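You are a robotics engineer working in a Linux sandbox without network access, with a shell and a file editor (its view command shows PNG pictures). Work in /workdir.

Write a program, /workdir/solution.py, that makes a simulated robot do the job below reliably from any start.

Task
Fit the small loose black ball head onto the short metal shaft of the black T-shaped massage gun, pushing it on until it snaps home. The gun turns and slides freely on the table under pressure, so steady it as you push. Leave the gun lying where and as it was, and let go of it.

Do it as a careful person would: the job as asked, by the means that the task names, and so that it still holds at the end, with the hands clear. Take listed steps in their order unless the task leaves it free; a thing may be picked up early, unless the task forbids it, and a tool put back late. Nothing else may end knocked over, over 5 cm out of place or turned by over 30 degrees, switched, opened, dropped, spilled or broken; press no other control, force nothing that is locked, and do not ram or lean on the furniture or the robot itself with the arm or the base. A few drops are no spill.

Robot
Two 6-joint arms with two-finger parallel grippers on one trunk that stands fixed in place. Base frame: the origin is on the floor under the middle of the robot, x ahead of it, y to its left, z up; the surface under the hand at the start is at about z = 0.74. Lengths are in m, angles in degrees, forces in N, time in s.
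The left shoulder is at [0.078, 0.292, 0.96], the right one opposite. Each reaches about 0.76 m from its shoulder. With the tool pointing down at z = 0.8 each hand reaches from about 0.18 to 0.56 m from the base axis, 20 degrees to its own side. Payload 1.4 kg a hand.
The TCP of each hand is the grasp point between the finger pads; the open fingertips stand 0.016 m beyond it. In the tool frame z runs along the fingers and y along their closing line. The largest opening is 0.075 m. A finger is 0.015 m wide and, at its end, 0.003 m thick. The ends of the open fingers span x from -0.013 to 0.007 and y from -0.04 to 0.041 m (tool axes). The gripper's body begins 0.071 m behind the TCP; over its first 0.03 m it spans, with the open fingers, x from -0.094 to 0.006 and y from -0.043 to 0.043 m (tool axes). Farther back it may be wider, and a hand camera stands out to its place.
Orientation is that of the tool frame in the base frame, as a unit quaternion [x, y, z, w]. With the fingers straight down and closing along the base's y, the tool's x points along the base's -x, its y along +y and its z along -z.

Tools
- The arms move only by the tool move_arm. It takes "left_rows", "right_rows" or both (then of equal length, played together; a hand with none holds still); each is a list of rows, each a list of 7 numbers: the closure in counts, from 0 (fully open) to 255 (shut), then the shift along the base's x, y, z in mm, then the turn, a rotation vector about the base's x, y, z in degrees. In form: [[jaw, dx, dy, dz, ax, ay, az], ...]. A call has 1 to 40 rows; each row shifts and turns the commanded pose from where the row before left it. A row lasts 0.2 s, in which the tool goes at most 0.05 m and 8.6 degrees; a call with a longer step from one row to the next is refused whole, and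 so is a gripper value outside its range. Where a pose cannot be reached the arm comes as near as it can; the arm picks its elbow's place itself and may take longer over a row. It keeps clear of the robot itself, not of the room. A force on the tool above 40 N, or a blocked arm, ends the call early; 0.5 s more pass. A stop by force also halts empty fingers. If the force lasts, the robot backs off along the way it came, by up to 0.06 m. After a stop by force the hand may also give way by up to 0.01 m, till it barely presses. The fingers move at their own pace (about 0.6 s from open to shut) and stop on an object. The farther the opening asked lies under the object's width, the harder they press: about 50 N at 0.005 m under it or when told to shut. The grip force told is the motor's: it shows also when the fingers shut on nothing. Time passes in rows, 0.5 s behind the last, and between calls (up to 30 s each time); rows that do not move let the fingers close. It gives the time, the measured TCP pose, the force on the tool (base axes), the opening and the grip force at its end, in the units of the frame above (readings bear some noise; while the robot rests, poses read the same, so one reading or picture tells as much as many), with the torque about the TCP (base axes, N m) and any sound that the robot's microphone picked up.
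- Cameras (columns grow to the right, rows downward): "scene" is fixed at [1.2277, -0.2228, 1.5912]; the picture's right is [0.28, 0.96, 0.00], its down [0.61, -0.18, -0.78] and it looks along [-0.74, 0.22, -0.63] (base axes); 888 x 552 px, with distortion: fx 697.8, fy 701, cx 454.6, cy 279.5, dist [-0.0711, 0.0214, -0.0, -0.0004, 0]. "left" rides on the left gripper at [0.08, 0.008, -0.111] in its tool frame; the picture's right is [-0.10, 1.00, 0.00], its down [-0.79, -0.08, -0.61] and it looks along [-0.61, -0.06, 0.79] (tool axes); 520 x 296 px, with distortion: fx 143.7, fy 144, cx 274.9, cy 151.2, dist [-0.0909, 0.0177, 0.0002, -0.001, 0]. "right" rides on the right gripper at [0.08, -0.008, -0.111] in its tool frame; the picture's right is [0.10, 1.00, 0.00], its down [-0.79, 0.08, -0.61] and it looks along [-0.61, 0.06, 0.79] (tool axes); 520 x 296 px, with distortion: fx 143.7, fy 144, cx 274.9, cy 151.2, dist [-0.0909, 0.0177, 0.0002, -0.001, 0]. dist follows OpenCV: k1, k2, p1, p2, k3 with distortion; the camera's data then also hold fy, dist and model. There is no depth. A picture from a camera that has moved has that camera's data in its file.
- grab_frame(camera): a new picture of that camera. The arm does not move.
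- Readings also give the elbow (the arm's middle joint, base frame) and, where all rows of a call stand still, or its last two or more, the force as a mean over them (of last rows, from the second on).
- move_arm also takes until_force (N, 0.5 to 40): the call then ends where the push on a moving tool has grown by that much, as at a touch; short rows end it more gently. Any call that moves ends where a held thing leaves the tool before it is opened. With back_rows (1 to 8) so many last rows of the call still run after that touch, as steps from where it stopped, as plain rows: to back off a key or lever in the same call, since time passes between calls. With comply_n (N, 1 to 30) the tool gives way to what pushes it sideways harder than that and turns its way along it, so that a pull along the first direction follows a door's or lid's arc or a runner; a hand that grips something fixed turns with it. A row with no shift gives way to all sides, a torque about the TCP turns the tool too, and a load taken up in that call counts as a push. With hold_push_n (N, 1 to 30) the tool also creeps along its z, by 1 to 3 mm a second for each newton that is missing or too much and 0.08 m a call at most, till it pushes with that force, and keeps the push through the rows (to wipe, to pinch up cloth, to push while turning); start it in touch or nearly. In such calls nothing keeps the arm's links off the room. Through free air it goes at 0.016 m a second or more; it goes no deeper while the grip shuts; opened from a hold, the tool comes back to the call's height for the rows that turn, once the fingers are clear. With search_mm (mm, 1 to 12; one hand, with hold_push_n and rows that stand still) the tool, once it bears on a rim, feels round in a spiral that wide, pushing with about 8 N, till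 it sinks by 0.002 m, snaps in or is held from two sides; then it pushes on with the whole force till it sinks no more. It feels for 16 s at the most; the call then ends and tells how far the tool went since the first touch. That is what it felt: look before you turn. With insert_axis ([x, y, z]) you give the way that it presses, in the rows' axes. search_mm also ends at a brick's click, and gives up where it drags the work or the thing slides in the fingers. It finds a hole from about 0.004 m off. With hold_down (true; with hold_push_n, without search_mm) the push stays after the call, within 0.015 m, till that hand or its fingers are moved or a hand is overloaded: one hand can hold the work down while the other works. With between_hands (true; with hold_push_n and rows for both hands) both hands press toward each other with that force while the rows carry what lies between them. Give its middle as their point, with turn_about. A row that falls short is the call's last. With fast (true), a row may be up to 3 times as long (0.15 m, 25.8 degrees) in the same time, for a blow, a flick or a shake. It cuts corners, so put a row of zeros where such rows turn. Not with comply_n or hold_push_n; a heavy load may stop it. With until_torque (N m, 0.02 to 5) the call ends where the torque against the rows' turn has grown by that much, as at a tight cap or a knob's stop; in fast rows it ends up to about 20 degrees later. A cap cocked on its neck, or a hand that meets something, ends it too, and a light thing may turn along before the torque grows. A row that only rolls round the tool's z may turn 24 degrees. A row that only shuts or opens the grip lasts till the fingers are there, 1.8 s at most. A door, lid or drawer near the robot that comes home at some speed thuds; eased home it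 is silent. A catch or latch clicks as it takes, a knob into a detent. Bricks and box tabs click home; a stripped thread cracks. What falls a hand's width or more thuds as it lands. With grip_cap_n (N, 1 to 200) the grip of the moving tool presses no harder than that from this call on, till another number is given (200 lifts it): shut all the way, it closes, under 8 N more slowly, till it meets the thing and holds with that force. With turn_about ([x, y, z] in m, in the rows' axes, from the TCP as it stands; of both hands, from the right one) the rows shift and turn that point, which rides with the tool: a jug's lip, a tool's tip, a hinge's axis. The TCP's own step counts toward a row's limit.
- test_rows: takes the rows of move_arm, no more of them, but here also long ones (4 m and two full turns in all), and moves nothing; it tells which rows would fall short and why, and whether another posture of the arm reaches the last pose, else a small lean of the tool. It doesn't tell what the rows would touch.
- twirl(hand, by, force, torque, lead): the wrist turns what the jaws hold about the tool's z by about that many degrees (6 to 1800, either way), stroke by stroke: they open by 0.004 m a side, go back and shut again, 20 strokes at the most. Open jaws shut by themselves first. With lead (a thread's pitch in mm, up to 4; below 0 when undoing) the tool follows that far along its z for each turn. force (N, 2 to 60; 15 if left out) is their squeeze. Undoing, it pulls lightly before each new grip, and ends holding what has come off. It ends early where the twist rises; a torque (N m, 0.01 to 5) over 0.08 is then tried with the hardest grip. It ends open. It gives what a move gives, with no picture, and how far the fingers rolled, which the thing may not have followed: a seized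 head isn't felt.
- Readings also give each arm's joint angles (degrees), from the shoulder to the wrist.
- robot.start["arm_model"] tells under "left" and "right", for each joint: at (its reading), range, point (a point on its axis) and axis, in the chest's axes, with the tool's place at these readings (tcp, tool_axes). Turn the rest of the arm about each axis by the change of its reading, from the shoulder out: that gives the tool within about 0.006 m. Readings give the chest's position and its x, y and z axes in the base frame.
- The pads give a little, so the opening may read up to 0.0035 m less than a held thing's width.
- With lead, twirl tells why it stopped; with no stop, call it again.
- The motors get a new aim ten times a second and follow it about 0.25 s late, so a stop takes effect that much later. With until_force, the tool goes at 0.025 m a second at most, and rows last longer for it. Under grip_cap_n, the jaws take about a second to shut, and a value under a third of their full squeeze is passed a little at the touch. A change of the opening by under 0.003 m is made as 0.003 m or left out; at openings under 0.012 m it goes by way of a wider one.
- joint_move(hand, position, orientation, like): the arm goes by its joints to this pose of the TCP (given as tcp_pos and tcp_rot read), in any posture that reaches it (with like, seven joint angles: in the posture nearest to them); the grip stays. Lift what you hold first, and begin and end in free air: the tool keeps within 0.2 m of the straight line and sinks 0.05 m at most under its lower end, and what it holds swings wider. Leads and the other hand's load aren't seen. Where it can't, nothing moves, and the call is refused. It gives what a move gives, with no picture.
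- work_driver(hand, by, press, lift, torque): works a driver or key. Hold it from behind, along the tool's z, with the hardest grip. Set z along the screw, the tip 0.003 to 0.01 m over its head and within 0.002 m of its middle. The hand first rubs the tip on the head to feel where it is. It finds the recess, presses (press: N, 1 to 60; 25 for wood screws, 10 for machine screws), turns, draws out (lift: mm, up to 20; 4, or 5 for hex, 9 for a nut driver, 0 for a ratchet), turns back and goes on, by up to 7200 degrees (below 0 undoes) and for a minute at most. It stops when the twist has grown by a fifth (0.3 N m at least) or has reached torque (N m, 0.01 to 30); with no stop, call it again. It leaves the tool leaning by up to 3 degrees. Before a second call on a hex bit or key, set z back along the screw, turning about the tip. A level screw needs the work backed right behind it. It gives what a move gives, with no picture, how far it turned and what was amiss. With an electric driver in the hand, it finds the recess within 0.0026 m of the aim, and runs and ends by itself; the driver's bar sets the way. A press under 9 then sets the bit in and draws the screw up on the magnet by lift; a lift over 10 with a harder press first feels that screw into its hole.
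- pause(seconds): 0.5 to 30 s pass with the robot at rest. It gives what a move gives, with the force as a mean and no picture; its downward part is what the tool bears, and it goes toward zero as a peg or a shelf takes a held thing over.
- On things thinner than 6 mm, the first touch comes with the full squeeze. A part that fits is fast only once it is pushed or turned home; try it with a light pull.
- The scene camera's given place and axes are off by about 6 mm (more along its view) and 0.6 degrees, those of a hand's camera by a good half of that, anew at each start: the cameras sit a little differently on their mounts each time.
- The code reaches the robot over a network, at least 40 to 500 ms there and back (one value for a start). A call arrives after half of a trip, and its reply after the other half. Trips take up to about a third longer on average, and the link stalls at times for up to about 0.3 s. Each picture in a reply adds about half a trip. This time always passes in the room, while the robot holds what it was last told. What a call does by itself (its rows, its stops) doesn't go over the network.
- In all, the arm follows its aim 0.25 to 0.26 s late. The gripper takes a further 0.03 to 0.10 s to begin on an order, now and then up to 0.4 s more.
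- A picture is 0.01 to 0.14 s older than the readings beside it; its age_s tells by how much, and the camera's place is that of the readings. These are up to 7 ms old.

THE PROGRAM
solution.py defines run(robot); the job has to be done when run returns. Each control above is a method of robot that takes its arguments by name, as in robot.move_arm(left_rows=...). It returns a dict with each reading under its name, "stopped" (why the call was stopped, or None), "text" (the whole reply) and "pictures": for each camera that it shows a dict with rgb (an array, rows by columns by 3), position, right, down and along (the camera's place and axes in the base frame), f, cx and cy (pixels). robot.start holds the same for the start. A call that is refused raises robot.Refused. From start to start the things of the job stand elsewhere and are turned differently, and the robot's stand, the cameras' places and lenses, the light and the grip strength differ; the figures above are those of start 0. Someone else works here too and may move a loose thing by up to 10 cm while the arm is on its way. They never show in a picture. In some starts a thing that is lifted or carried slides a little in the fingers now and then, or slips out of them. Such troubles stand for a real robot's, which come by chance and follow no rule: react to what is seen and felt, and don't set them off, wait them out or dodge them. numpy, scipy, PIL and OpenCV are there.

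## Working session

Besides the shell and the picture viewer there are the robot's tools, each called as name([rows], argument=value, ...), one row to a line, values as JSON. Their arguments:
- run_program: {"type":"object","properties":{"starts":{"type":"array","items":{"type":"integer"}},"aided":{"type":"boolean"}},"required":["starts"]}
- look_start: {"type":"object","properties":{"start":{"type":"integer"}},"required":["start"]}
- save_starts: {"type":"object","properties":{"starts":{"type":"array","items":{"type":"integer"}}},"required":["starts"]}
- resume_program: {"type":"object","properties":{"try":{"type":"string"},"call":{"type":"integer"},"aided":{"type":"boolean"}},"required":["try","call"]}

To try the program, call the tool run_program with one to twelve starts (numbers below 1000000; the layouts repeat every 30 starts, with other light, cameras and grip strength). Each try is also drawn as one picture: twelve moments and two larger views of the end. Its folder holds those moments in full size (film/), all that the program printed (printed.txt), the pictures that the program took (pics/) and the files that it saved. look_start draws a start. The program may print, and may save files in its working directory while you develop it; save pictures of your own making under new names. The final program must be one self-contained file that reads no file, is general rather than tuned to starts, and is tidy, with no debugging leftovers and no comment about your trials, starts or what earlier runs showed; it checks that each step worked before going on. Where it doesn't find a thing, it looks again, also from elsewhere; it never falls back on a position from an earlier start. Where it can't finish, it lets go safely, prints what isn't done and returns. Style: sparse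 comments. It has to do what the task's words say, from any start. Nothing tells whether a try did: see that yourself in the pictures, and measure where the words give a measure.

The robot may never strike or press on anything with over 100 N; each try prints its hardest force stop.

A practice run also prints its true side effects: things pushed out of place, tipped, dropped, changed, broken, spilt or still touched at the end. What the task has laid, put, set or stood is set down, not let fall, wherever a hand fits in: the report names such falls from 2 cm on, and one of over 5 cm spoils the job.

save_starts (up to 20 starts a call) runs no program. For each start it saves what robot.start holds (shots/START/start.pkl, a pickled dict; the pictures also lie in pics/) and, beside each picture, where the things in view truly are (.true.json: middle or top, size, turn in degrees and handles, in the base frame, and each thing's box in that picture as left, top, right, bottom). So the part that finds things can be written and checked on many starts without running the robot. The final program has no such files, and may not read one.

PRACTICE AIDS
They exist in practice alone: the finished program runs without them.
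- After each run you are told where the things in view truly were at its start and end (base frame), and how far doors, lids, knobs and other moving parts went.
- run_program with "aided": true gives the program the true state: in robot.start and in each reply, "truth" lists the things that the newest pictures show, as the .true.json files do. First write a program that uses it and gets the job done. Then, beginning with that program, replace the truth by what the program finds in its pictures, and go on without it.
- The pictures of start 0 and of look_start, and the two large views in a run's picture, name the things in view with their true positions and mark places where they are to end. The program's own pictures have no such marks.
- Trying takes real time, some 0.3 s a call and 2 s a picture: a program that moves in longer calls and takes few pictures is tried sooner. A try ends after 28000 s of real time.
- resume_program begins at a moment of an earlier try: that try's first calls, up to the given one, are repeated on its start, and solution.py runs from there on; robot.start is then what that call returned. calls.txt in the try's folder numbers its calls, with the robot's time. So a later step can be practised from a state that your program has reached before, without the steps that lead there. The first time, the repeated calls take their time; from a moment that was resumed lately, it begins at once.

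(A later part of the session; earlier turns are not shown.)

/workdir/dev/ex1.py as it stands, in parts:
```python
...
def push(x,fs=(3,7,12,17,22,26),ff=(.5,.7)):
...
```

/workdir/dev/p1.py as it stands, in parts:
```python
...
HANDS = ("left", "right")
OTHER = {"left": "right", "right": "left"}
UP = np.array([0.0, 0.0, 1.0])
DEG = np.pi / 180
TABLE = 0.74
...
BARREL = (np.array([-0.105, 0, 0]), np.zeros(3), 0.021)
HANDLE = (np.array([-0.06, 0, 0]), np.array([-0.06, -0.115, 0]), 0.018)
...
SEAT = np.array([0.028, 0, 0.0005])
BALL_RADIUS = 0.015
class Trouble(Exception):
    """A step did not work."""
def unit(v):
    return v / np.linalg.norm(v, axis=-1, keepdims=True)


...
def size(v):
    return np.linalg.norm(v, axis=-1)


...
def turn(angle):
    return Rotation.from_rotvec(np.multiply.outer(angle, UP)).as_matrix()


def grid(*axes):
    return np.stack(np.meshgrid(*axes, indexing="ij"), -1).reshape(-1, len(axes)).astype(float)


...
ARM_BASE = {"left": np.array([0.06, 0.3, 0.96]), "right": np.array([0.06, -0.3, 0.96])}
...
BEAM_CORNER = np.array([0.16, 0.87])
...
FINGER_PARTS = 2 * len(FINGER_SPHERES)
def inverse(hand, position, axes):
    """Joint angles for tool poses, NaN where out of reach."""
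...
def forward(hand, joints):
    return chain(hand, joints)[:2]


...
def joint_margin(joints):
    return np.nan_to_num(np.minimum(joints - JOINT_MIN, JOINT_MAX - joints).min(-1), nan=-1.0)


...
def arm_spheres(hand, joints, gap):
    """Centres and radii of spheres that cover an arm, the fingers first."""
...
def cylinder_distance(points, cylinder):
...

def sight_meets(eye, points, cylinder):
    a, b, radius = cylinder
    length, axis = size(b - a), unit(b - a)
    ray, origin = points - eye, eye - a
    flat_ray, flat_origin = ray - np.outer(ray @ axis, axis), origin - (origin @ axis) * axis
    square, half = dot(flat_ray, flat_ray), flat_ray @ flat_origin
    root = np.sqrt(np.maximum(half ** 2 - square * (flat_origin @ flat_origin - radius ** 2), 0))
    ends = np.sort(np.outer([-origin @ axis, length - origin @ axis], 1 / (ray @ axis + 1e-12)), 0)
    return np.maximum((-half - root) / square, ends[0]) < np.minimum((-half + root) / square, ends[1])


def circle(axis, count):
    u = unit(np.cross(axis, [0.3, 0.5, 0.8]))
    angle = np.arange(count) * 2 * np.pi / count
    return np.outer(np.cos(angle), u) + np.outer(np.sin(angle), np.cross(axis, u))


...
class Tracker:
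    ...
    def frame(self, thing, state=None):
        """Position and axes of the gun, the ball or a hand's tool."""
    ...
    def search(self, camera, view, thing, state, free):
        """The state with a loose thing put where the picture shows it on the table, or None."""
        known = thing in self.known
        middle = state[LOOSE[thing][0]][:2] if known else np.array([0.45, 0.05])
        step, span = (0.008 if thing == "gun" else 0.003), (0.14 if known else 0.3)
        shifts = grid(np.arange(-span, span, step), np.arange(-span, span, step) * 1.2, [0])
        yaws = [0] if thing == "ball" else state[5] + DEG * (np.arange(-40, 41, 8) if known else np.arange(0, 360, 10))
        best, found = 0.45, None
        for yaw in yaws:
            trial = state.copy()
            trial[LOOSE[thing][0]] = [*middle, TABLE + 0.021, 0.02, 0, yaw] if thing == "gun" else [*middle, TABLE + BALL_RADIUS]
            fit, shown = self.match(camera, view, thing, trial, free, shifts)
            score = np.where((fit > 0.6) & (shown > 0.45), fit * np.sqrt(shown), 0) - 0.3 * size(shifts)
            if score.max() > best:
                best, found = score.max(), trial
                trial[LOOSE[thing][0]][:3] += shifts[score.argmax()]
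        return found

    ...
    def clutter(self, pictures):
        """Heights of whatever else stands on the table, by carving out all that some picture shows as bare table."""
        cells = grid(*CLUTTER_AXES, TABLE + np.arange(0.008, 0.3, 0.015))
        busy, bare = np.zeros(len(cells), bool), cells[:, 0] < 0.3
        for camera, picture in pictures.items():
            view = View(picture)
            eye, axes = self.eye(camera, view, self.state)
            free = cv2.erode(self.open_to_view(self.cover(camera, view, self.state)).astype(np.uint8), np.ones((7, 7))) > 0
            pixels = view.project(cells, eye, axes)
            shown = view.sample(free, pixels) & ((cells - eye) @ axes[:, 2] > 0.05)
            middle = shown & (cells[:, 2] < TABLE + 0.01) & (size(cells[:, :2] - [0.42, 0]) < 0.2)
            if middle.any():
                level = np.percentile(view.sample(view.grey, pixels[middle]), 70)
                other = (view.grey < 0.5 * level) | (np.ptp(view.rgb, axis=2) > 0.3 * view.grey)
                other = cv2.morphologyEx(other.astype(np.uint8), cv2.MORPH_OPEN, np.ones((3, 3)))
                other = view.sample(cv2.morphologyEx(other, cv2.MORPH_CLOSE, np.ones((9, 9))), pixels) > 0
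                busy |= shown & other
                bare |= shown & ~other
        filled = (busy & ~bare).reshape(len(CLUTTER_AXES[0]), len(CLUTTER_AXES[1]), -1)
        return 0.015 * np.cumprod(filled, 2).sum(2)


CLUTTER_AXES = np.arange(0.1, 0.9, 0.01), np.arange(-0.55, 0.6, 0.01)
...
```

```bash
cd /workdir; sed -i 's/\[\*middle, TABLE + 0.021, 0.02, 0, yaw\]/[*middle, TABLE + 0.0203, 0.02, 0, yaw]/' dev/p1.py
cat > dev/p2.py <<'E'


# ---------------------------------------------------------------- planning

OPEN, BALL_GAP, LOOSE_GAP = 0.075, 0.028, 0.05
BALL_IN_TOOL = np.array([-0.001, 0, 0.006])
GUN_IN_TOOL = np.array([0, 0, 0.006])
HOVER = 0.06
APPROACH = np.array([0.025, 0, 0.045])
# Grips on the gun: x, y, heading of the hand's camera side in degrees, and how poorly each takes the push.
GUN_GRIPS = np.array([[-0.093, 0, 0, 0.3], [-0.093, 0, 180, 0.3], [-0.06, -0.042, 90, 0], [-0.06, -0.058, 90, 0.3],
                      [-0.06, -0.07, 270, 0.8], [-0.06, -0.088, 270, 1.3]])


def tilted(lean, side):
    """Axes of a tool that points down with its camera toward +x, leant that way and tipped sideways (degrees)."""
    return Rotation.from_euler("YX", np.c_[lean, 180 + side], degrees=True).as_matrix()


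def shortfall(value, least, enough):
    """0 where a clearance is ample, rising to 1 where it is just bearable, infinite below that."""
    return np.where(value >= least, (np.maximum(enough - value, 0) / (enough - least)) ** 2, np.inf)


def separation(a, b):
    """Clearance between each posture in a and each in b, both given as (centres, radii)."""
    flat = b[0].reshape(-1, 3)
    return np.array([((cdist(centres, flat) - a[1][:, None]).min(0).reshape(-1, len(b[1])) - b[1]).min(1)
                     for centres in a[0].reshape(-1, len(a[1]), 3)])


class Planner:
    def __init__(self, tracker, clutter):
        self.tracker = tracker
        self.clutter = maximum_filter(clutter, footprint=size(grid(range(-4, 5), range(-4, 5))).reshape(9, 9) < 4.3)

    def room(self, centres, radii):
        """Each sphere's clearance from the table, the gun, the robot's beam and the clutter."""
        origin, axes = self.tracker.frame("gun")
        local = (centres - origin) @ axes
        gun = np.minimum(cylinder_distance(local, BARREL), cylinder_distance(local, HANDLE)) - radii
        table = centres[..., 2] - radii - TABLE
        beam = size(np.maximum(centres[..., ::2] - BEAM_CORNER, 0)) - radii
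        cell = [np.clip(np.searchsorted(axis, centres[..., i]), 0, len(axis) - 1) for i, axis in enumerate(CLUTTER_AXES)]
        heights = self.clutter[cell[0], cell[1]]
        return table, gun, beam, np.where(heights > 0, table - heights, 1)

    def rate(self, hand, positions, axes, gap, above):
        """Joints, spheres and cost of tool poses that are to be reached from `above` them."""
        joints, raised = inverse(hand, positions, axes), inverse(hand, positions + above, axes)
        cost = shortfall(np.minimum(joint_margin(joints), joint_margin(raised)), 4 * DEG, 22 * DEG)
        centres, radii = arm_spheres(hand, np.nan_to_num(joints), gap)
        table, gun, beam, clutter = self.room(centres, radii)
        cost += shortfall(table[:, FINGER_PARTS:].min(1), 0.008, 0.025) + 0.5 * shortfall(table.min(1), 0.001, 0.005)
        cost += 0.5 * shortfall(gun.min(1), 0.002, 0.008) + shortfall(beam.min(1), 0.015, 0.04)
        cost += np.clip(1 - clutter.min(1) / 0.01, 0, 3)
        return joints, (np.concatenate([centres, arm_spheres(hand, np.nan_to_num(raised), gap)[0]], 1), np.r_[radii, radii]), cost

    def holds(self, hand):
        """Ways to grip the gun: tool poses in the gun frame, spheres and costs."""
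        index, lean, side = grid(range(len(GUN_GRIPS)), range(-30, 46, 5), range(-16, 17, 8)).T
        grips = GUN_GRIPS[index.astype(int)]
        axes = turn(grips[:, 2] * DEG) @ tilted(lean, side)
        positions = grips[:, :3] * [1, 1, 0] - axes @ GUN_IN_TOOL
        origin, gun = self.tracker.frame("gun")
        _, spheres, cost = self.rate(hand, origin + positions @ gun.T, gun @ axes, OPEN - 0.01, HOVER * UP)
        return positions, axes, spheres, cost + grips[:, 3] + (lean / 70) ** 2 + (side / 30) ** 2

    def fits(self, hand, tilts):
        """Ways to bring the ball to the shaft with one of these tilts: their index, joints, axes in the gun frame, spheres, costs."""
        index, heading = grid(range(len(tilts)), range(0, 360, 6)).T
        index = index.astype(int)
        axes = turn(heading * DEG) @ tilts[index]
        skew = np.arcsin(abs(axes[:, 0, 1]))
        index, axes, skew = (values[skew < 37 * DEG] for values in (index, axes, skew))
        origin, gun = self.tracker.frame("gun")
        joints, spheres, cost = self.rate(hand, origin + (SEAT - axes @ BALL_IN_TOOL) @ gun.T, gun @ axes, BALL_GAP + 0.01, gun @ APPROACH)
        blind = axes[:, 0, 0] > 0
        return index, joints, axes, spheres, cost + 1.0 * blind + (skew / (45 * DEG)) ** 2 + 0.3 * (1 + axes[:, 2, 2]) + 15 * axes[:, 2, 1] ** 2

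    def picks(self, hand, tilts):
        """Ways to pick the ball up, a row of headings for each tilt: joints, axes and costs."""
        axes = (turn(np.arange(0, 360, 10) * DEG) @ tilts[:, None]).reshape(-1, 3, 3)
        joints, _, cost = self.rate(hand, self.tracker.frame("ball")[0] - axes @ BALL_IN_TOOL, axes, OPEN - 0.01, HOVER * UP)
        return np.nan_to_num(joints).reshape(len(tilts), -1, 6), axes.reshape(len(tilts), -1, 3, 3), cost.reshape(len(tilts), -1)

    def plan(self, carriers=HANDS, held=None):
        """The best postures for both hands; `held` gives the tool's axes at the pick if the ball is already in hand."""
        best = {"cost": np.inf}
        tilts = tilted(*grid(range(-30, 46, 5), (-8, 0, 8)).T) if held is None else held[None]
        for carrier in carriers:
            positions, hold_axes, hold_spheres, hold_cost = self.holds(OTHER[carrier])
            tilt, joints, fit_axes, fit_spheres, fit_cost = self.fits(carrier, tilts)
            if held is None:
                pick_joints, pick_axes, pick_cost = self.picks(carrier, tilts)
                pick_cost = 0.7 * pick_cost[tilt] + 0.1 * (pick_joints[tilt, :, 5] - np.nan_to_num(joints[:, 5:])) ** 2
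                fit_cost = fit_cost + pick_cost.min(1)
            for i in np.argsort(hold_cost):
                hopeful = np.flatnonzero(fit_cost + hold_cost[i] < best["cost"])
                if not len(hopeful):
                    break
                apart = separation((hold_spheres[0][i], hold_spheres[1]), (fit_spheres[0][hopeful], fit_spheres[1]))[0]
                cost = hold_cost[i] + fit_cost[hopeful] + 2 * shortfall(apart, 0.012, 0.05)
                j = hopeful[cost.argmin()]
                if cost.min() < best["cost"]:
                    best = {"cost": cost.min(), "carrier": carrier, "hold": (positions[i], hold_axes[i]), "fit": fit_axes[j],
                            "pick": pick_axes[tilt[j], pick_cost[j].argmin()] if held is None else held, "apart": apart[cost.argmin()]}
        if np.isinf(best["cost"]):
            raise Trouble("no posture lets both hands work on the gun")
        return best

    def spheres(self, hand, joints):
        return arm_spheres(hand, joints, self.tracker.gap[hand])

    def way(self, hand, start, goal, other):
        """Cost and corners of the best path between two postures, with the other arm at the joints `other`."""
        ends = forward(hand, np.array([start, goal]))
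        home = unit(ARM_BASE[hand] * [1, 1.3, 0] - ends[0] * [1, 1, 0])
        paths = [np.array([start, goal])]
        for lift, back, forth in grid((0, 0.04, 0.09, 0.15), (0, 0.06, 0.14), (0, 0.06, 0.14))[1:]:
            shifted = inverse(hand, ends[0] + lift * UP + home * [[back], [forth]], ends[1])
            paths += [np.array([start, *shifted, goal]), np.array([start, shifted.mean(0), goal])]
        best = np.inf, None
        for path in paths:
            length = size(np.diff(forward(hand, path)[0], axis=0)).sum()
            if joint_margin(path[1:]).min() < 2 * DEG or not length < best[0]:
                continue
            centres, radii = self.spheres(hand, np.vstack([np.linspace(a, b, 48 // (len(path) - 1)) for a, b in zip(path, path[1:])]))
            table, gun, beam, clutter = (values.min(1) for values in self.room(centres, radii))
            arm = separation(self.spheres(OTHER[hand], other), (centres, radii))[0]
            lack = [np.max(min(enough, *values[[0, -1]]) - values) for values, enough in
                    ((table, 0.04), (gun, 0.025), (beam, 0.03), (arm, 0.045), (clutter, 0.025))]
            cost = length + 20 * sum(lack[:4]) + 5 * lack[4]
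            if cost < best[0] and arm.min() > min(0.012, arm[0] - 0.003) and min(table.min(), gun.min(), beam.min()) > -0.005:
                best = cost, path
        return best

    def passage(self, hand, start, goal, target, other):
        """Paths that bring a hand to `goal` on its way to `target`, the other arm making room first if it has to."""
        swing = 1 if hand == "right" else -1
        position, axes = forward(OTHER[hand], other)
        inward = unit((ARM_BASE[OTHER[hand]] - position) * [1, 1, 0])
        offsets = grid((0, 0.04, 0.1, 0.16), (0, 0.05, 0.1, 0.15), np.arange(0, 1.3, 0.15))
        asides = inverse(OTHER[hand], position + np.outer(offsets[:, 0], UP) + np.outer(offsets[:, 1], inward), axes + np.zeros((len(offsets), 1, 1)))
        asides[:, 0] += swing * offsets[:, 2]
        asides = np.vstack([other, asides[1:][joint_margin(asides[1:]) > 3 * DEG]])
        spheres = self.spheres(OTHER[hand], asides)
        apart = separation(self.spheres(hand, np.array([goal, target])), spheres).min(0)
        _, gun, beam, clutter = (values.min(1) for values in self.room(*spheres))
        costs = size(forward(OTHER[hand], asides)[0] - position) + shortfall(apart, 0.012, 0.06)
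        costs[1:] += 0.05 + (shortfall(np.minimum(gun, beam), 0.015, 0.04) + np.clip(1 - clutter / 0.03, 0, 2))[1:]
        best = np.inf, None
        for i in np.argsort(costs)[:12]:
            if costs[i] + size(forward(hand, goal)[0] - forward(hand, start)[0]) < best[0]:
                first, second = self.way(OTHER[hand], other, asides[i], start) if i else (0, None), self.way(hand, start, goal, asides[i])
                if costs[i] + 0.3 * first[0] + second[0] < best[0]:
                    best = costs[i] + 0.3 * first[0] + second[0], [(OTHER[hand], first[1])] * bool(i) + [(hand, second[1])]
        if best[1] is None:
            raise Trouble(f"no clear way for the {hand} arm")
        return best[1]
E
cat > dev/t2.py <<'E'
import sys,pickle,json,time; sys.path.insert(0,'dev')
import p1; exec(open('dev/p1.py').read()+open('dev/p2.py').read())
np.set_printoptions(precision=1,suppress=True,linewidth=200)
def desc(R):
    hd=np.degrees(np.arctan2(-R[0,1],R[1,1])) ; hd=(hd+180)%360
    return f'{hd:3.0f}/{np.degrees(np.arcsin(-R[2,0])):3.0f}/{np.degrees(np.arcsin(R[2,1])):3.0f}'
if __name__=='__main__':
  ims=[]
  for s in map(int,sys.argv[1:]) if sys.argv[1:] else range(30):
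    k,cl,T=pickle.load(open(f'dev/trk{s}.pkl','rb')); P=Planner(k,cl); t0=time.time()
    im=cv2.cvtColor(np.clip(255-cl*1200,0,255).astype(np.uint8),8)
    for n,t in T.items(): cv2.circle(im,(int((t['centre'][1]+.55)*100),int((t['centre'][0]-.1)*100)),1,(0,0,255) if 'gun' in n or 'ball' in n else (255,0,0),-1)
    ims.append(cv2.resize(im,None,fx=2,fy=2,interpolation=0))
    try:
        p=P.plan(); c=p['carrier']; h=OTHER[c]
        o=f"{s:2d} yaw{T['massage gun']['yaw']:5.0f} {p['cost']:.2f} {c[0]} hold {p['hold'][0][:2]*1000} {desc(p['hold'][1])} fit {desc(p['fit'])} pick {desc(p['pick'])} ap{p['apart']*1000:.0f}"
        q={x:k.joints(x) for x in HANDS}; t,G=k.frame('gun')
        for hand,pos,R,ab in((c,k.frame('ball')[0]-p['pick']@BALL_IN_TOOL,p['pick'],HOVER*UP),(h,t+G@p['hold'][0],G@p['hold'][1],HOVER*UP),(c,t+G@(SEAT-p['fit']@BALL_IN_TOOL),G@p['fit'],G@APPROACH)):
            tg=inverse(hand,pos,R); last=hand==c and R is not p['pick']
            ms=P.passage(hand,q[hand],inverse(hand,pos+ab,R),tg,q[OTHER[hand]]) if not last else [(hand,P.way(hand,q[hand],inverse(hand,pos+ab,R),q[h])[1])]
            o+=' |'
            for a,path in ms:
                if path is None: o+=' NOWAY'; continue
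                o+=f" {a[0]}{len(path)}:{size(np.diff(forward(a,path)[0],axis=0)).sum()*100:.0f}/{separation(P.spheres(OTHER[a],q[OTHER[a]]),P.spheres(a,np.vstack([np.linspace(u,v,20) for u,v in zip(path,path[1:])]))).min()*1000:.0f}"; q[a]=path[-1]
            k.gap[hand]=.028 if hand==c else .04
            if hand==h: q[h]=tg
        print(o,f'{time.time()-t0:.0f}s')
    except Trouble as e: print(s,e,o)
  if len(ims)==30: cv2.imwrite('dev/v.png',np.vstack([np.hstack(ims[i:i+6]) for i in range(0,30,6)]))
E
python3 dev/t2.py
```

```text
 0 yaw   27 5.32 l hold [-61.7 -92.1] 259/ 45/-11 fit 162/ 30/  0 pick 150/ 30/  0 ap37 | r2:17/109 l2:39/75 | l2:34/75 r2:44/67 | l2:15/50 0s
 1 yaw  -71 1.35 r hold [-95.9   1.7] 172/ 30/-14 fit 180/-30/  0 pick 100/-30/  0 ap43 | r2:13/193 | l2:16/95 | r2:8/95 1s
 2 yaw   11 3.39 l hold [-60.8 -74.2] 264/ 45/ -6 fit 174/  5/  0 pick 140/  5/  0 ap31 | r2:20/155 l2:35/65 | l2:32/65 r2:40/63 | l2:11/54 0s
 3 yaw  -95 1.87 r hold [-96.   -0.8] 184/ 30/  7 fit 192/-30/  0 pick 100/-30/  0 ap47 | r2:22/121 | l2:21/97 | r2:11/96 1s
 4 yaw -149 3.62 r hold [-94.   0.]   0/-10/  0 fit   0/ 45/  0 pick 200/ 45/  0 ap30 | r2:16/94 | l2:21/123 | r2:15/35 1s
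 5 yaw   59 2.27 l hold [-61.7 -91.3] 261/ 35/-13 fit 180/-30/  0 pick 240/-30/  0 ap42 | r2:10/114 l2:32/22 | l2:31/57 r2:31/61 | l2:6/69 0s
 6 yaw -107 1.28 r hold [-96.   0.]   0/-30/  0 fit 216/-30/  0 pick 100/-30/  0 ap50 | r2:19/151 | l2:25/143 | r2:9/84 1s
 7 yaw  167 4.13 r hold [-60. -61.]  90/-30/  0 fit 168/ 10/  0 pick 310/ 10/  0 ap21 | r2:19/165 | l2:22/114 | r4:29/21 1s
 8 yaw -109 4.22 r hold [-61.7 -92.1] 259/ 45/-11 fit 354/ 45/ -6 pick 244/ 45/ -6 ap32 | r2:21/72 | l2:22/114 | r2:17/70 0s
 9 yaw -110 2.94 r hold [-96.  -0.] 180/ 30/  0 fit 216/-30/  0 pick 110/-30/  0 ap44 | r2:16/167 | l2:27/129 | r2:10/88 1s
10 yaw   13 6.91 l hold [-59.2 -92.2] 276/ 45/  6 fit 186/ -0/  0 pick 190/ -0/  0 ap32 | r2:13/156 l2:38/60 | l2:32/60 r2:40/62 | l2:21/42 0s
11 yaw   66 2.96 l hold [-95.9   1.7] 172/ 30/-14 fit 192/-30/  0 pick 240/-30/  0 ap42 | r2:10/164 l2:33/55 | l2:32/63 r2:37/73 | l2:17/64 0s
12 yaw  178 3.47 r hold [-60.8 -91.8] 265/ 40/ -6 fit 168/-15/  0 pick 320/-15/  0 ap45 | r2:15/67 | l2:14/56 | r2:24/45 1s
13 yaw -116 2.78 r hold [-95.5  -0.8]   3/-25/ -7 fit   0/ 40/  0 pick 230/ 40/  0 ap52 | r2:14/71 | l2:18/150 | r2:13/63 2s
14 yaw  -62 2.73 r hold [-95.9   1.7] 172/ 30/-14 fit 180/-30/  0 pick 110/-30/  0 ap43 | r2:22/147 | l2:19/147 | r2:11/95 1s
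15 yaw  -55 2.84 r hold [-95.9   1.7] 172/ 30/-14 fit 174/-30/  0 pick 110/-30/  0 ap44 | r2:20/99 | l2:12/89 | r2:9/84 1s
16 yaw  122 1.47 l hold [-95.9   1.7] 172/ 30/-14 fit 162/-30/  0 pick 230/-30/  0 ap45 | r2:6/135 l2:31/14 | l2:30/50 r2:31/59 | l2:25/57 0s
17 yaw    2 3.85 l hold [-60.  -92.2] 270/ 45/  0 fit 170/ 30/ -7 pick 146/ 30/ -7 ap33 | r2:11/112 l2:35/70 | l2:26/70 r2:33/61 | l2:12/45 0s
18 yaw  128 3.28 l hold [-61.7 -53.9] 101/ 45/ 11 fit  12/ 45/  0 pick 120/ 45/  0 ap26 | r2:5/144 l2:30/56 | l2:15/56 r4:39/18 | l2:14/67 0s
19 yaw  139 2.95 l hold [-96.7   1.7] 170/ 40/-12 fit  12/ 35/  0 pick 130/ 35/  0 ap38 | r2:5/174 l2:36/66 | l2:29/66 r2:35/56 | l2:26/18 0s
20 yaw   46 3.18 l hold [-97.2   0.8] 174/ 45/ -6 fit  24/ 35/  0 pick  90/ 35/  0 ap45 | r2:7/219 l2:36/58 | l2:14/58 r4:32/32 | l2:22/73 0s
21 yaw  -83 3.40 r hold [-96.   -0.8]   4/-30/ -7 fit 192/-30/  0 pick 100/-30/  0 ap48 | r2:24/126 | l2:16/188 | r2:19/82 0s
22 yaw  -89 5.81 r hold [-61.7 -91.7] 260/ 40/-12 fit  12/ 45/  0 pick 250/ 45/  0 ap39 | r2:15/127 | l2:13/145 | r2:14/79 0s
23 yaw  135 3.88 l hold [-95.9   1.7] 352/-30/ 14 fit 333/ 25/ -7 pick  87/ 25/ -7 ap47 | r2:11/160 l2:32/56 | l2:23/59 r2:29/72 | l3:33/25 1s
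24 yaw   -7 6.72 l hold [-60.  -92.2] 270/ 45/  0 fit 186/ 10/  0 pick 140/ 10/  0 ap31 | r2:16/229 l2:39/59 | l2:35/59 r2:43/61 | l2:12/50 0s
25 yaw  143 4.09 l hold [-95.9   1.7] 352/-30/ 14 fit 330/ 30/  0 pick 120/ 30/  0 ap39 | r2:11/131 l2:28/57 | l2:18/57 r2:27/56 | l3:21/37 1s
26 yaw   10 6.07 l hold [-61.7 -92.1] 259/ 45/-11 fit 168/ 25/  0 pick 150/ 25/  0 ap38 | r2:12/162 l2:36/76 | l2:28/76 r2:41/62 | l2:19/50 0s
27 no posture lets both hands work on the gun 26 yaw   10 6.07 l hold [-61.7 -92.1] 259/ 45/-11 fit 168/ 25/  0 pick 150/ 25/  0 ap38 | r2:12/162 l2:36/76 | l2:28/76 r2:41/62 | l2:19/50
28 yaw  -77 4.13 r hold [-95.5  -0. ] 180/ 25/  0 fit 348/ 45/  0 pick 260/ 45/  0 ap32 | r2:23/74 | l2:29/136 | r2:17/70 0s
29 yaw  -18 6.24 l hold [-60.8 -92.2] 264/ 45/ -6 fit 156/ 30/  0 pick 110/ 30/  0 ap34 | r2:10/122 l2:30/60 | l2:29/60 r2:38/60 | l2:14/49 0s<string>:619: RuntimeWarning: invalid value encountered in arcsin
```

View /workdir/dev/v.png

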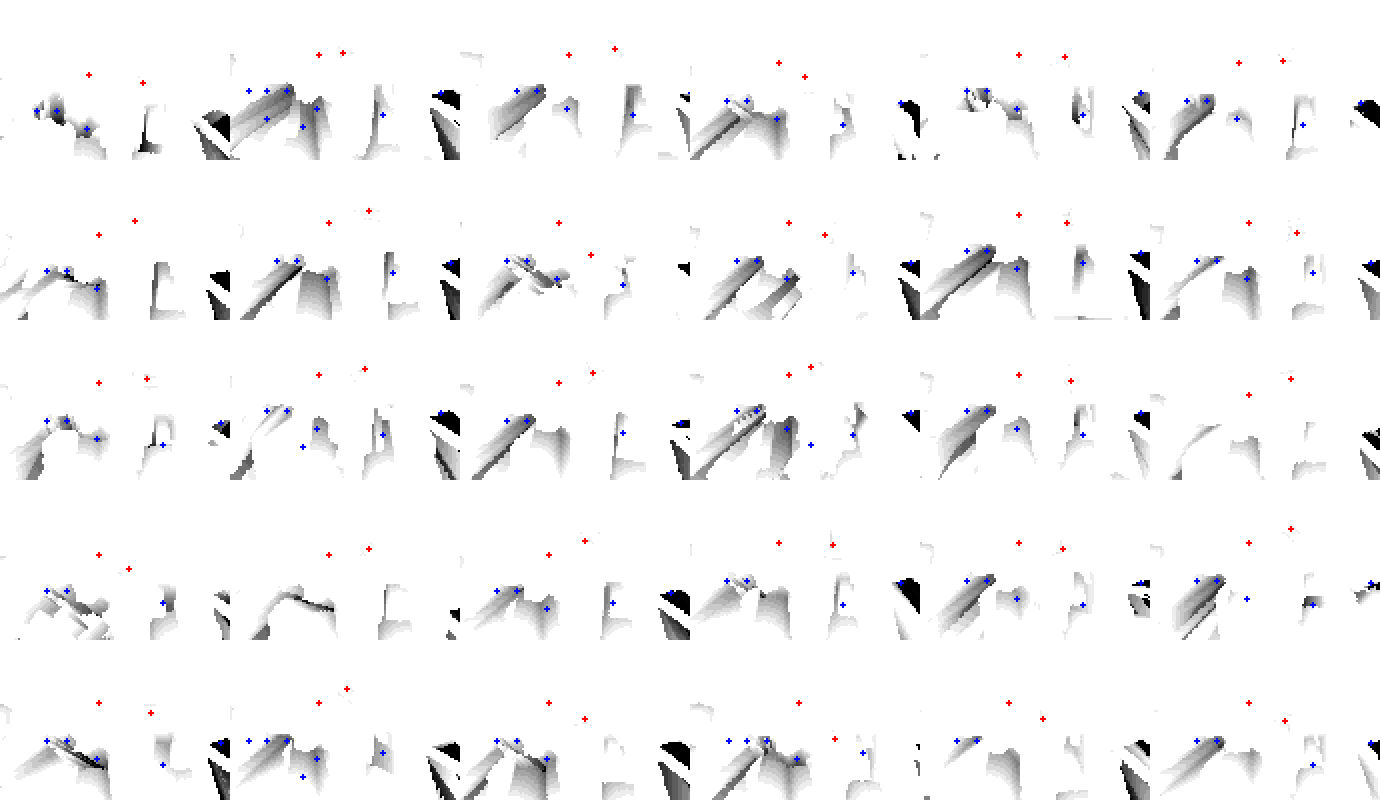

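```bash
cd /workdir; python3 - <<'E'
s=open('dev/p2.py').read()
s=s.replace("skew = np.arcsin(abs(axes[:, 0, 1]))","skew = np.arctan2(abs(axes[:, 0, 1]), abs(axes[:, 1, 1]))")
s=s.replace("""        return joints, (np.concatenate([centres, arm_spheres(hand, np.nan_to_num(raised), gap)[0]], 1), np.r_[radii, radii]), cost
""","""        return np.nan_to_num(joints), np.nan_to_num(raised), cost
""")
s=s.replace('"""Joints, spheres and cost of tool poses that are to be reached from `above` them."""','"""Joints at and `above` tool poses, and their costs."""')
s=s.replace("""        _, spheres, cost = self.rate(hand, origin + positions @ gun.T, gun @ axes, OPEN - 0.01, HOVER * UP)
        return positions, axes, spheres, cost""","""        joints, _, cost = self.rate(hand, origin + positions @ gun.T, gun @ axes, OPEN - 0.01, HOVER * UP)
        return positions, axes, arm_spheres(hand, joints, 0.045), cost""")
s=s.replace("""        joints, spheres, cost = self.rate(hand, origin + (SEAT - axes @ BALL_IN_TOOL) @ gun.T, gun @ axes, BALL_GAP + 0.01, gun @ APPROACH)
""","""        joints, raised, cost = self.rate(hand, origin + (SEAT - axes @ BALL_IN_TOOL) @ gun.T, gun @ axes, BALL_GAP, gun @ APPROACH)
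        centres, radii = arm_spheres(hand, np.stack([joints, raised], 1), BALL_GAP)
        spheres = centres.reshape(len(joints), -1, 3), np.r_[radii, radii]
""")
s=s.replace("return np.nan_to_num(joints).reshape(len(tilts)","return joints.reshape(len(tilts)").replace("np.nan_to_num(joints[:, 5:])","joints[:, 5:]")
open('dev/p2.py','w').write(s)
E
cat > dev/t3.py <<'E'
import sys; sys.path.insert(0,'dev')
from t2 import *
for s in map(int,sys.argv[1:]):
    k,cl,T=pickle.load(open(f'dev/trk{s}.pkl','rb')); P=Planner(k,cl); t,G=k.frame('gun'); print('start',s,t[:2]*1000,T['massage gun']['yaw'])
    tilts=tilted(*grid(range(-30,46,5),(-8,0,8)).T)
    for c in HANDS:
        pos,ha,hs,hc=P.holds(OTHER[c]); ti,j,fa,fs,fc=P.fits(c,tilts); pc=P.picks(c,tilts)[2].min(1)[ti]*.7
        ok=np.isfinite(fc+pc); n=len(hc)//len(GUN_GRIPS)
        for g in range(len(GUN_GRIPS)):
            I=np.arange(g*n,g*n+n); I=I[np.isfinite(hc[I])]
            if not len(I) or not ok.any(): continue
            ap=separation((hs[0][I],hs[1]),(fs[0][ok],fs[1])); C=hc[I][:,None]+(fc+pc)[ok]+2*shortfall(ap,.012,.05)
            a,b=np.unravel_index(C.argmin() if np.isfinite(C.min()) else ap.argmax(),C.shape); i=I[a]; b2=np.flatnonzero(ok)[b]
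            qh=inverse(OTHER[c],t+G@pos[i],G@ha[i])
            print(f' {c[0]} g{g} {C[a,b]:.1f} hold {desc(ha[i])} {hc[i]:.1f} q{np.degrees(qh).astype(int)} fit {desc(fa[b2])} {fc[b2]:.1f} q{np.degrees(j[b2]).astype(int)} pick {pc[b2]:.1f} ap {ap[a,b]*1000:.0f}')
E
python3 dev/t3.py 1 10 27 22 0
```

```text
start 1 [422.5 -17.7] -71.0
 l g0 inf hold   7/-25/-14 4.3 q[ 61  77  23  68 -29 -49] fit 156/ 20/  0 0.7 q[-41  57  53  42 -14  51] pick 0.0 ap 12
 l g1 inf hold 180/ -0/ -8 2.4 q[ 42  65  39  67   2 113] fit 207/ 20/  8 0.6 q[-45  53  62  29   8   1] pick 0.3 ap -47
 l g4 7.6 hold 276/ 45/  6 5.3 q[ 53  31 120 -29 -16  23] fit 158/ 30/ -7 0.6 q[-37  57  55  39 -27  50] pick 0.2 ap 16
 l g5 inf hold 273/ 25/  7 5.4 q[ 49  31 106   1  -5  27] fit 184/ 15/ -8 0.8 q[-40  62  42  49 -12  24] pick 0.3 ap 6
 r g1 1.3 hold 172/ 30/-14 1.2 q[-25  40  89  26 -31  46] fit 180/-30/  0 0.0 q[18 53 74 37 30 89] pick 0.0 ap 51
 r g2 3.4 hold  88/-15/  8 3.3 q[-53  34 104  14  12 110] fit 180/-30/  0 0.0 q[18 53 74 37 30 89] pick 0.0 ap 45
 r g3 3.5 hold  87/-20/  8 3.4 q[-57  35 106  10  18 106] fit 180/-30/  0 0.0 q[18 53 74 37 30 89] pick 0.0 ap 46
 r g4 4.4 hold 264/ 20/-15 4.0 q[-45  29 109   3  11 -58] fit 174/-30/  0 0.1 q[18 50 80 30 29 96] pick 0.0 ap 35
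 r g5 4.6 hold 270/ 20/  0 3.7 q[-51  36  92  28  19 -68] fit 174/-30/  0 0.1 q[18 50 80 30 29 96] pick 0.0 ap 26
start 10 [446.4 242.9] 13.0
 l g1 8.3 hold 180/ 45/  0 3.9 q[ 67  67  41  26 -34  45] fit 216/-10/  0 3.8 q[  0  56  57  58  -6 -48] pick 0.0 ap 30
 l g4 7.3 hold 270/ 45/  0 3.9 q[ 45  62  52  21  37 -47] fit 180/ -0/  0 3.0 q[ -5  53  62  50   1 -18] pick 0.0 ap 34
 l g5 6.6 hold 276/ 45/  6 3.4 q[ 42  68  38  39  43 -56] fit 186/ -0/  0 3.0 q[ -5  52  63  50   1 -23] pick 0.0 ap 40
start 27 [644.6 133. ] -85.0
start 22 [492.9 114.5] -89.0
 l g4 7.6 hold 270/ 45/  0 3.9 q[ 60  69  37  30 -38  49] fit 180/ 10/  0 1.3 q[-27  57  53  49  -8  60] pick 1.4 ap 24
 l g5 5.8 hold 270/ 45/  0 3.0 q[ 62  67  42  29 -39  51] fit 177/ 25/ -7 1.3 q[-21  59  50  53 -25  68] pick 1.2 ap 34
 r g0 6.4 hold   0/-20/  0 3.4 q[  1  49  76  39 -20 -89] fit   0/ 40/  0 2.2 q[ 35  65  43  31  31 -48] pick 0.7 ap 45
 r g1 6.6 hold 175/ 35/ -7 3.7 q[ -3  54  62  54 -35  89] fit   0/ 40/  0 2.2 q[ 35  65  43  31  31 -48] pick 0.7 ap 44
 r g4 6.6 hold 260/ 40/-12 3.4 q[-15  26 128 -31  -4 -12] fit  12/ 45/  0 2.2 q[ 33  71  32  42  40 -62] pick 0.9 ap 40
 r g5 5.5 hold 261/ 35/-13 2.3 q[-15  24 127 -24  -5 -13] fit  12/ 45/  0 2.2 q[ 33  71  32  42  40 -62] pick 0.9 ap 43
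start 0 [537.2 225.6] 27.0
 l g1 inf hold 180/ 45/  0 2.1 q[ 54  65  48  10 -18  21] fit 147/ 25/ -7 1.0 q[-4 50 68 22 -6  0] pick 0.2 ap 9
 l g4 5.3 hold 259/ 45/-11 4.4 q[ 36  77  23  34  39 -62] fit 171/ 25/ -7 0.3 q[ -6  49  71  20   5 -24] pick 0.2 ap 35
 l g5 5.1 hold 259/ 45/-11 4.8 q[ 34  76  24  35  40 -64] fit 168/ 30/  0 0.1 q[ -9  48  74  16  12 -20] pick 0.0 ap 39
```

```bash
cd /workdir; cat > dev/t4.py <<'E'
import sys; sys.path.insert(0,'dev')
from t2 import *
def show(s,hand,hd,l,sd,xy):
    k,cl,T=pickle.load(open(f'dev/trk{s}.pkl','rb')); P=Planner(k,cl); t,G=k.frame('gun')
    R=turn(hd*DEG)@tilted(np.array([l]),np.array([sd]))[0]; p=t+G@(np.r_[xy,0]-R@GUN_IN_TOOL); q=inverse(hand,p,G@R)
    print(s,hand,np.degrees(q),[(round(v.min()*1000),int(v.argmin())) for v in P.room(*arm_spheres(hand,np.nan_to_num(q),.065))],np.degrees(inverse(hand,p+.06*UP,G@R)))
show(1,'left',90,-15,8,[-.06,-.042]);show(1,'left',180,30,-14,[-.093,0]);show(10,'left',90,-10,0,[-.06,-.042]);show(10,'right',180,-25,0,[.028,0]);show(10,'right',180,0,0,[.028,0]);show(10,'left',180,0,0,[.028,0]);show(27,'right',0,45,0,[.028,0]);show(27,'right',30,45,0,[.028,0]);show(22,'right',180,-25,0,[.028,0])
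E
python3 dev/t4.py
```

```text
1 left [-55.3  45.2  84.2  40.6  17.6 103.8] [(5, 0), (9, 9), (82, 15), (-25, 0)] [-55.3  37.8  81.3  50.9  17.6 103.8]
1 left [-36.3  29.  113.9  -9.9  -3.5  30. ] [(6, 8), (1, 8), (114, 33), (-9, 8)] [-36.3  18.9 110.6   3.6  -3.5  30. ]
10 left [-27.7  45.1  81.7  46.6   8.5  49. ] [(10, 8), (10, 1), (101, 33), (-20, 8)] [-27.7  38.2  78.3  57.    8.5  49. ]
10 right [47.5  nan  nan  nan 14.8 31.8] [(254, 33), (536, 33), (124, 33), (1000, 0)] [47.5  nan  nan  nan 14.8 31.8]
10 right [50.5  nan  nan  nan  0.9 37.8] [(254, 33), (536, 33), (124, 33), (1000, 0)] [50.5  nan  nan  nan  0.9 37.8]
10 left [ -5.6  53.5  62.1  51.    1.1 -18.3] [(11, 8), (26, 9), (92, 33), (-64, 14)] [ -5.6  48.2  57.4  60.9   1.1 -18.3]
27 right [ 28.    nan   nan   nan  40.2 -59.1] [(254, 33), (651, 33), (124, 33), (1000, 0)] [ 28.    nan   nan   nan  40.2 -59.1]
27 right [  27.5    nan    nan    nan   44.1 -100.3] [(254, 33), (651, 33), (124, 33), (1000, 0)] [  27.5    nan    nan    nan   44.1 -100.3]
22 right [ 32.3  65.8  46.9  39.1  20.6 123.7] [(10, 8), (25, 0), (77, 33), (-20, 8)] [ 32.3  60.   43.9  47.8  20.6 123.7]
```

```bash
cd /workdir; python3 - <<'E'
import sys; sys.path.insert(0,'dev')
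from t2 import *
k,cl,T=pickle.load(open(f'dev/trk1.pkl','rb')); print(cl.shape,cl.dtype); print((cl[20:34,50:64]/.015).astype(int)); P=Planner(k,cl); print((P.clutter[20:34,50:64]/.015).astype(int)); print(CLUTTER_AXES[0][20],CLUTTER_AXES[1][50])
E
```

```text
(80, 115) float64
[[0 0 0 0 0 0 0 0 0 0 0 0 0 0]
 [0 0 0 0 0 0 0 0 0 0 0 0 0 0]
 [0 0 0 0 0 0 0 0 0 0 0 0 0 0]
 [0 0 0 0 1 0 0 0 0 0 0 0 0 0]
 [0 0 0 0 0 0 0 0 0 0 0 0 0 0]
 [0 0 0 0 0 0 0 0 0 0 0 0 0 0]
 [0 0 0 0 0 1 0 0 0 0 1 1 0 0]
 [0 0 0 0 0 1 0 0 0 0 0 0 0 0]
 [0 0 0 0 0 2 0 0 0 0 0 0 0 0]
 [0 0 0 0 0 0 0 0 0 0 0 0 0 0]
 [0 0 0 0 0 0 0 0 0 0 0 0 0 0]
 [0 0 0 0 0 0 0 0 0 0 0 0 0 0]
 [0 0 0 0 0 0 0 0 0 0 0 0 0 0]
 [0 0 0 0 0 0 0 0 0 0 0 0 0 0]]
[[0 1 1 1 1 1 1 1 0 0 0 0 0 0]
 [0 1 1 1 1 1 1 1 0 0 0 0 0 0]
 [1 1 1 1 1 1 1 1 1 1 1 1 1 0]
 [1 1 1 1 1 1 1 1 1 1 1 1 1 1]
 [1 1 1 1 2 2 2 1 1 1 1 1 1 1]
 [0 1 2 2 2 2 2 2 2 1 1 1 1 1]
 [0 1 2 2 2 2 2 2 2 1 1 1 1 1]
 [0 2 2 2 2 2 2 2 2 2 1 1 1 1]
 [0 2 2 2 2 2 2 2 2 2 1 1 1 1]
 [0 2 2 2 2 2 2 2 2 2 1 1 1 1]
 [0 0 2 2 2 2 2 2 2 1 1 1 1 0]
 [0 0 2 2 2 2 2 2 2 0 0 0 0 0]
 [0 0 0 0 2 2 2 0 0 0 0 0 0 0]
 [0 0 0 0 0 0 0 0 0 0 0 0 0 0]]
0.29999999999999993 -0.0499999999999996
```

```bash
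cd /workdir; python3 - <<'E'
s=open('dev/p1.py').read()
s=s.replace("""        busy, bare = np.zeros(len(cells), bool), cells[:, 0] < 0.3
""","""        near = np.minimum(gun_distance(cells, self.frame("gun")), size(cells - self.frame("ball")[0]) - BALL_RADIUS) < 0.025
        busy, bare = np.zeros(len(cells), bool), near | (cells[:, 0] < 0.3)
""")
s=s.replace("return 0.015 * np.cumprod(filled, 2).sum(2)","return 0.015 * cv2.medianBlur(np.cumprod(filled, 2).sum(2).astype(np.uint8), 3)")
s=s.replace("""def sight_meets(""","""def gun_distance(points, gun):
    local = (points - gun[0]) @ gun[1]
    return np.minimum(cylinder_distance(local, BARREL), cylinder_distance(local, HANDLE))


def sight_meets(""")
open('dev/p1.py','w').write(s)
s=open('dev/p2.py').read()
s=s.replace("""        origin, axes = self.tracker.frame("gun")
        local = (centres - origin) @ axes
        gun = np.minimum(cylinder_distance(local, BARREL), cylinder_distance(local, HANDLE)) - radii
""","""        gun = gun_distance(centres, self.tracker.frame("gun")) - radii
""")
s=s.replace("cost += np.clip(1 - clutter.min(1) / 0.01, 0, 3)","cost += np.clip(0.5 - clutter[:, 2:].min(1) / 0.02, 0, 1.5)")
open('dev/p2.py','w').write(s)
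E
(python3 dev/t1.py $(seq 0 14) >/dev/null & python3 dev/t1.py $(seq 15 29) >/dev/null; wait); python3 dev/t2.py | cut -c1-150
```

```text
 0 yaw   27 3.23 l hold [-61.7 -92.1] 259/ 45/-11 fit 168/ 30/  0 pick 160/ 30/  0 ap39 | r2:17/109 l2:39/65 | l2:34/65 r2:44/65 | l2:15/48 0s
 1 yaw  -71 0.65 r hold [-96.    0.8] 176/ 30/ -7 fit 180/-30/  0 pick 100/-30/  0 ap51 | r2:13/194 | l2:16/92 | r2:8/84 0s
 2 yaw   11 1.60 l hold [-60.8 -74.2] 264/ 45/ -6 fit 174/  5/  0 pick 140/  5/  0 ap38 | r2:20/155 l2:35/65 | l2:32/65 r2:40/63 | l2:11/54 0s
 3 yaw  -95 0.86 r hold [-96.  -0.] 180/ 30/  0 fit 192/-30/  0 pick 100/-30/  0 ap53 | r2:22/121 | l2:21/98 | r2:11/97 0s
 4 yaw -149 2.10 r hold [-94.5  -0.8]   2/-15/ -8 fit  12/ 45/  0 pick 210/ 45/  0 ap39 | r2:16/96 | l2:21/146 | r2:15/52 0s
 5 yaw   59 0.24 l hold [-60.8 -42.5]  89/ -5/  8 fit 180/-30/  0 pick 240/-30/  0 ap53 | r2:10/114 l2:32/21 | l2:35/57 r2:31/58 | l2:17/58 0s
 6 yaw -107 1.28 r hold [-96.   0.]   0/-30/  0 fit 216/-30/  0 pick 100/-30/  0 ap50 | r2:19/151 | l2:25/143 | r2:9/84 0s
 7 yaw  167 1.11 r hold [-60.8 -45. ]  86/-30/  7 fit 150/ 10/  0 pick 290/ 10/  0 ap38 | r2:19/164 | l2:22/94 | r4:29/24 0s
 8 yaw -109 2.98 r hold [-61.7 -73.7] 260/ 40/-12 fit   0/ 45/  0 pick 250/ 45/  0 ap34 | r2:21/73 | l2:23/118 | r2:17/67 0s
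 9 yaw -110 1.52 r hold [-95.5  -0. ] 180/ 25/  0 fit 216/-30/  0 pick 110/-30/  0 ap46 | r2:16/167 | l2:27/125 | r2:10/79 0s
10 yaw   13 3.07 l hold [-60.8 -73.8] 265/ 40/ -6 fit 168/ -0/  0 pick 180/ -0/  0 ap37 | r2:13/156 l2:38/56 | l2:34/56 r2:40/55 | l2:16/47 0s
11 yaw   66 0.76 l hold [-96.    0.8] 176/ 30/ -7 fit 192/-30/  0 pick 240/-30/  0 ap47 | r2:10/164 l2:33/55 | l2:30/63 r2:36/72 | l2:14/60 0s
12 yaw  178 0.87 r hold [-60.8 -42. ]  90/ -0/  8 fit 174/-20/  0 pick 320/-20/  0 ap33 | r2:15/60 | r2:9/60 l2:14/57 | r2:31/25 0s
13 yaw -116 1.53 r hold [-95.5   0. ]   0/-25/  0 fit   0/ 35/  0 pick 230/ 35/  0 ap50 | r2:14/71 | l2:18/144 | r2:13/59 0s
14 yaw  -62 0.65 r hold [-96.    0.8] 176/ 30/ -7 fit 180/-30/  0 pick 110/-30/  0 ap51 | r2:22/147 | l2:19/144 | r2:12/92 0s
15 yaw  -55 0.16 r hold [-60.8 -43. ]  89/-10/  8 fit 174/-30/  0 pick 110/-30/  0 ap48 | r2:20/99 | r2:6/131 l2:16/70 | r2:12/66 0s
16 yaw  122 0.73 l hold [-61.7 -39.1]  98/ 30/ 14 fit 162/-30/  0 pick 230/-30/  0 ap49 | r2:6/135 l2:31/14 | l2:36/51 r2:35/63 | l2:25/29 0s
17 yaw    2 2.20 l hold [-61.7 -91.7] 260/ 40/-12 fit 174/ 20/  0 pick 150/ 20/  0 ap36 | r2:11/112 l2:35/59 | l2:28/59 r2:33/60 | l2:18/54 0s
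18 yaw  128 2.25 l hold [-61.7 -38.3] 100/ 40/ 12 fit  12/ 45/  0 pick 120/ 45/  0 ap36 | r2:5/144 l2:30/56 | l2:15/56 r4:38/19 | l2:14/65 0s
19 yaw  139 2.24 l hold [-96.7   1.7] 170/ 40/-12 fit 348/ 35/  0 pick 110/ 35/  0 ap45 | r2:5/174 l2:36/83 | l2:29/83 r2:35/53 | l2:26/25 0s
20 yaw   46 1.14 l hold [-60.8 -45. ]  86/-30/  7 fit 159/ 25/ -7 pick 167/ 25/ -7 ap41 | r2:10/219 l2:36/64 | l2:30/64 r2:35/61 | l4:31/30 0s
21 yaw  -83 0.92 r hold [-96.   0.]   0/-30/  0 fit 192/-30/  0 pick 100/-30/  0 ap48 | r2:24/126 | l2:16/189 | r2:19/81 0s
22 yaw  -89 1.89 r hold [-60.8 -69. ] 271/-10/ -8 fit 192/-30/  0 pick 100/-30/  0 ap35 | r2:15/134 | l2:14/141 | r2:14/56 0s
23 yaw  135 1.95 r hold [-60.  -60.5]  90/-25/  0 fit 156/ 20/  0 pick 260/ 20/  0 ap22 | r2:15/138 | l2:14/115 | r4:44/23 0s
24 yaw   -7 3.50 l hold [-61.7 -73.7] 260/ 40/-12 fit 168/ 15/  0 pick 120/ 15/  0 ap29 | r2:16/229 l2:39/61 | l2:38/61 r2:44/70 | l2:7/51 0s
25 yaw  143 1.27 r hold [-60. -45.]  90/-30/  0 fit 150/  5/  0 pick 260/  5/  0 ap35 | r2:14/84 | r2:6/84 l2:17/76 | r3:38/12 0s
26 yaw   10 2.11 l hold [-60. -61.]  90/-30/  0 fit 165/ 20/ -8 pick 147/ 20/ -8 ap43 | r2:10/162 l2:36/63 | l2:23/62 r4:42/31 | l4:39/13 0s
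27 no posture lets both hands work on the gun 26 yaw   10 2.11 l hold [-60. -61.]  90/-30/  0 fit 165/ 20/ -8 pick 147/ 20/ -8 ap43 | r2:10/162 l2:36/
28 yaw  -77 2.09 r hold [-60.  -73.9] 270/ 40/  0 fit 168/-30/  0 pick 100/-30/  0 ap43 | r2:23/74 | l2:25/64 | r2:16/37 0s
29 yaw  -18 3.36 l hold [-61.7 -92.1] 259/ 45/-11 fit 171/ 25/  7 pick 123/ 25/  7 ap31 | r2:13/122 l2:30/64 | l2:30/64 r2:40/62 | l2:10/50 0s
```

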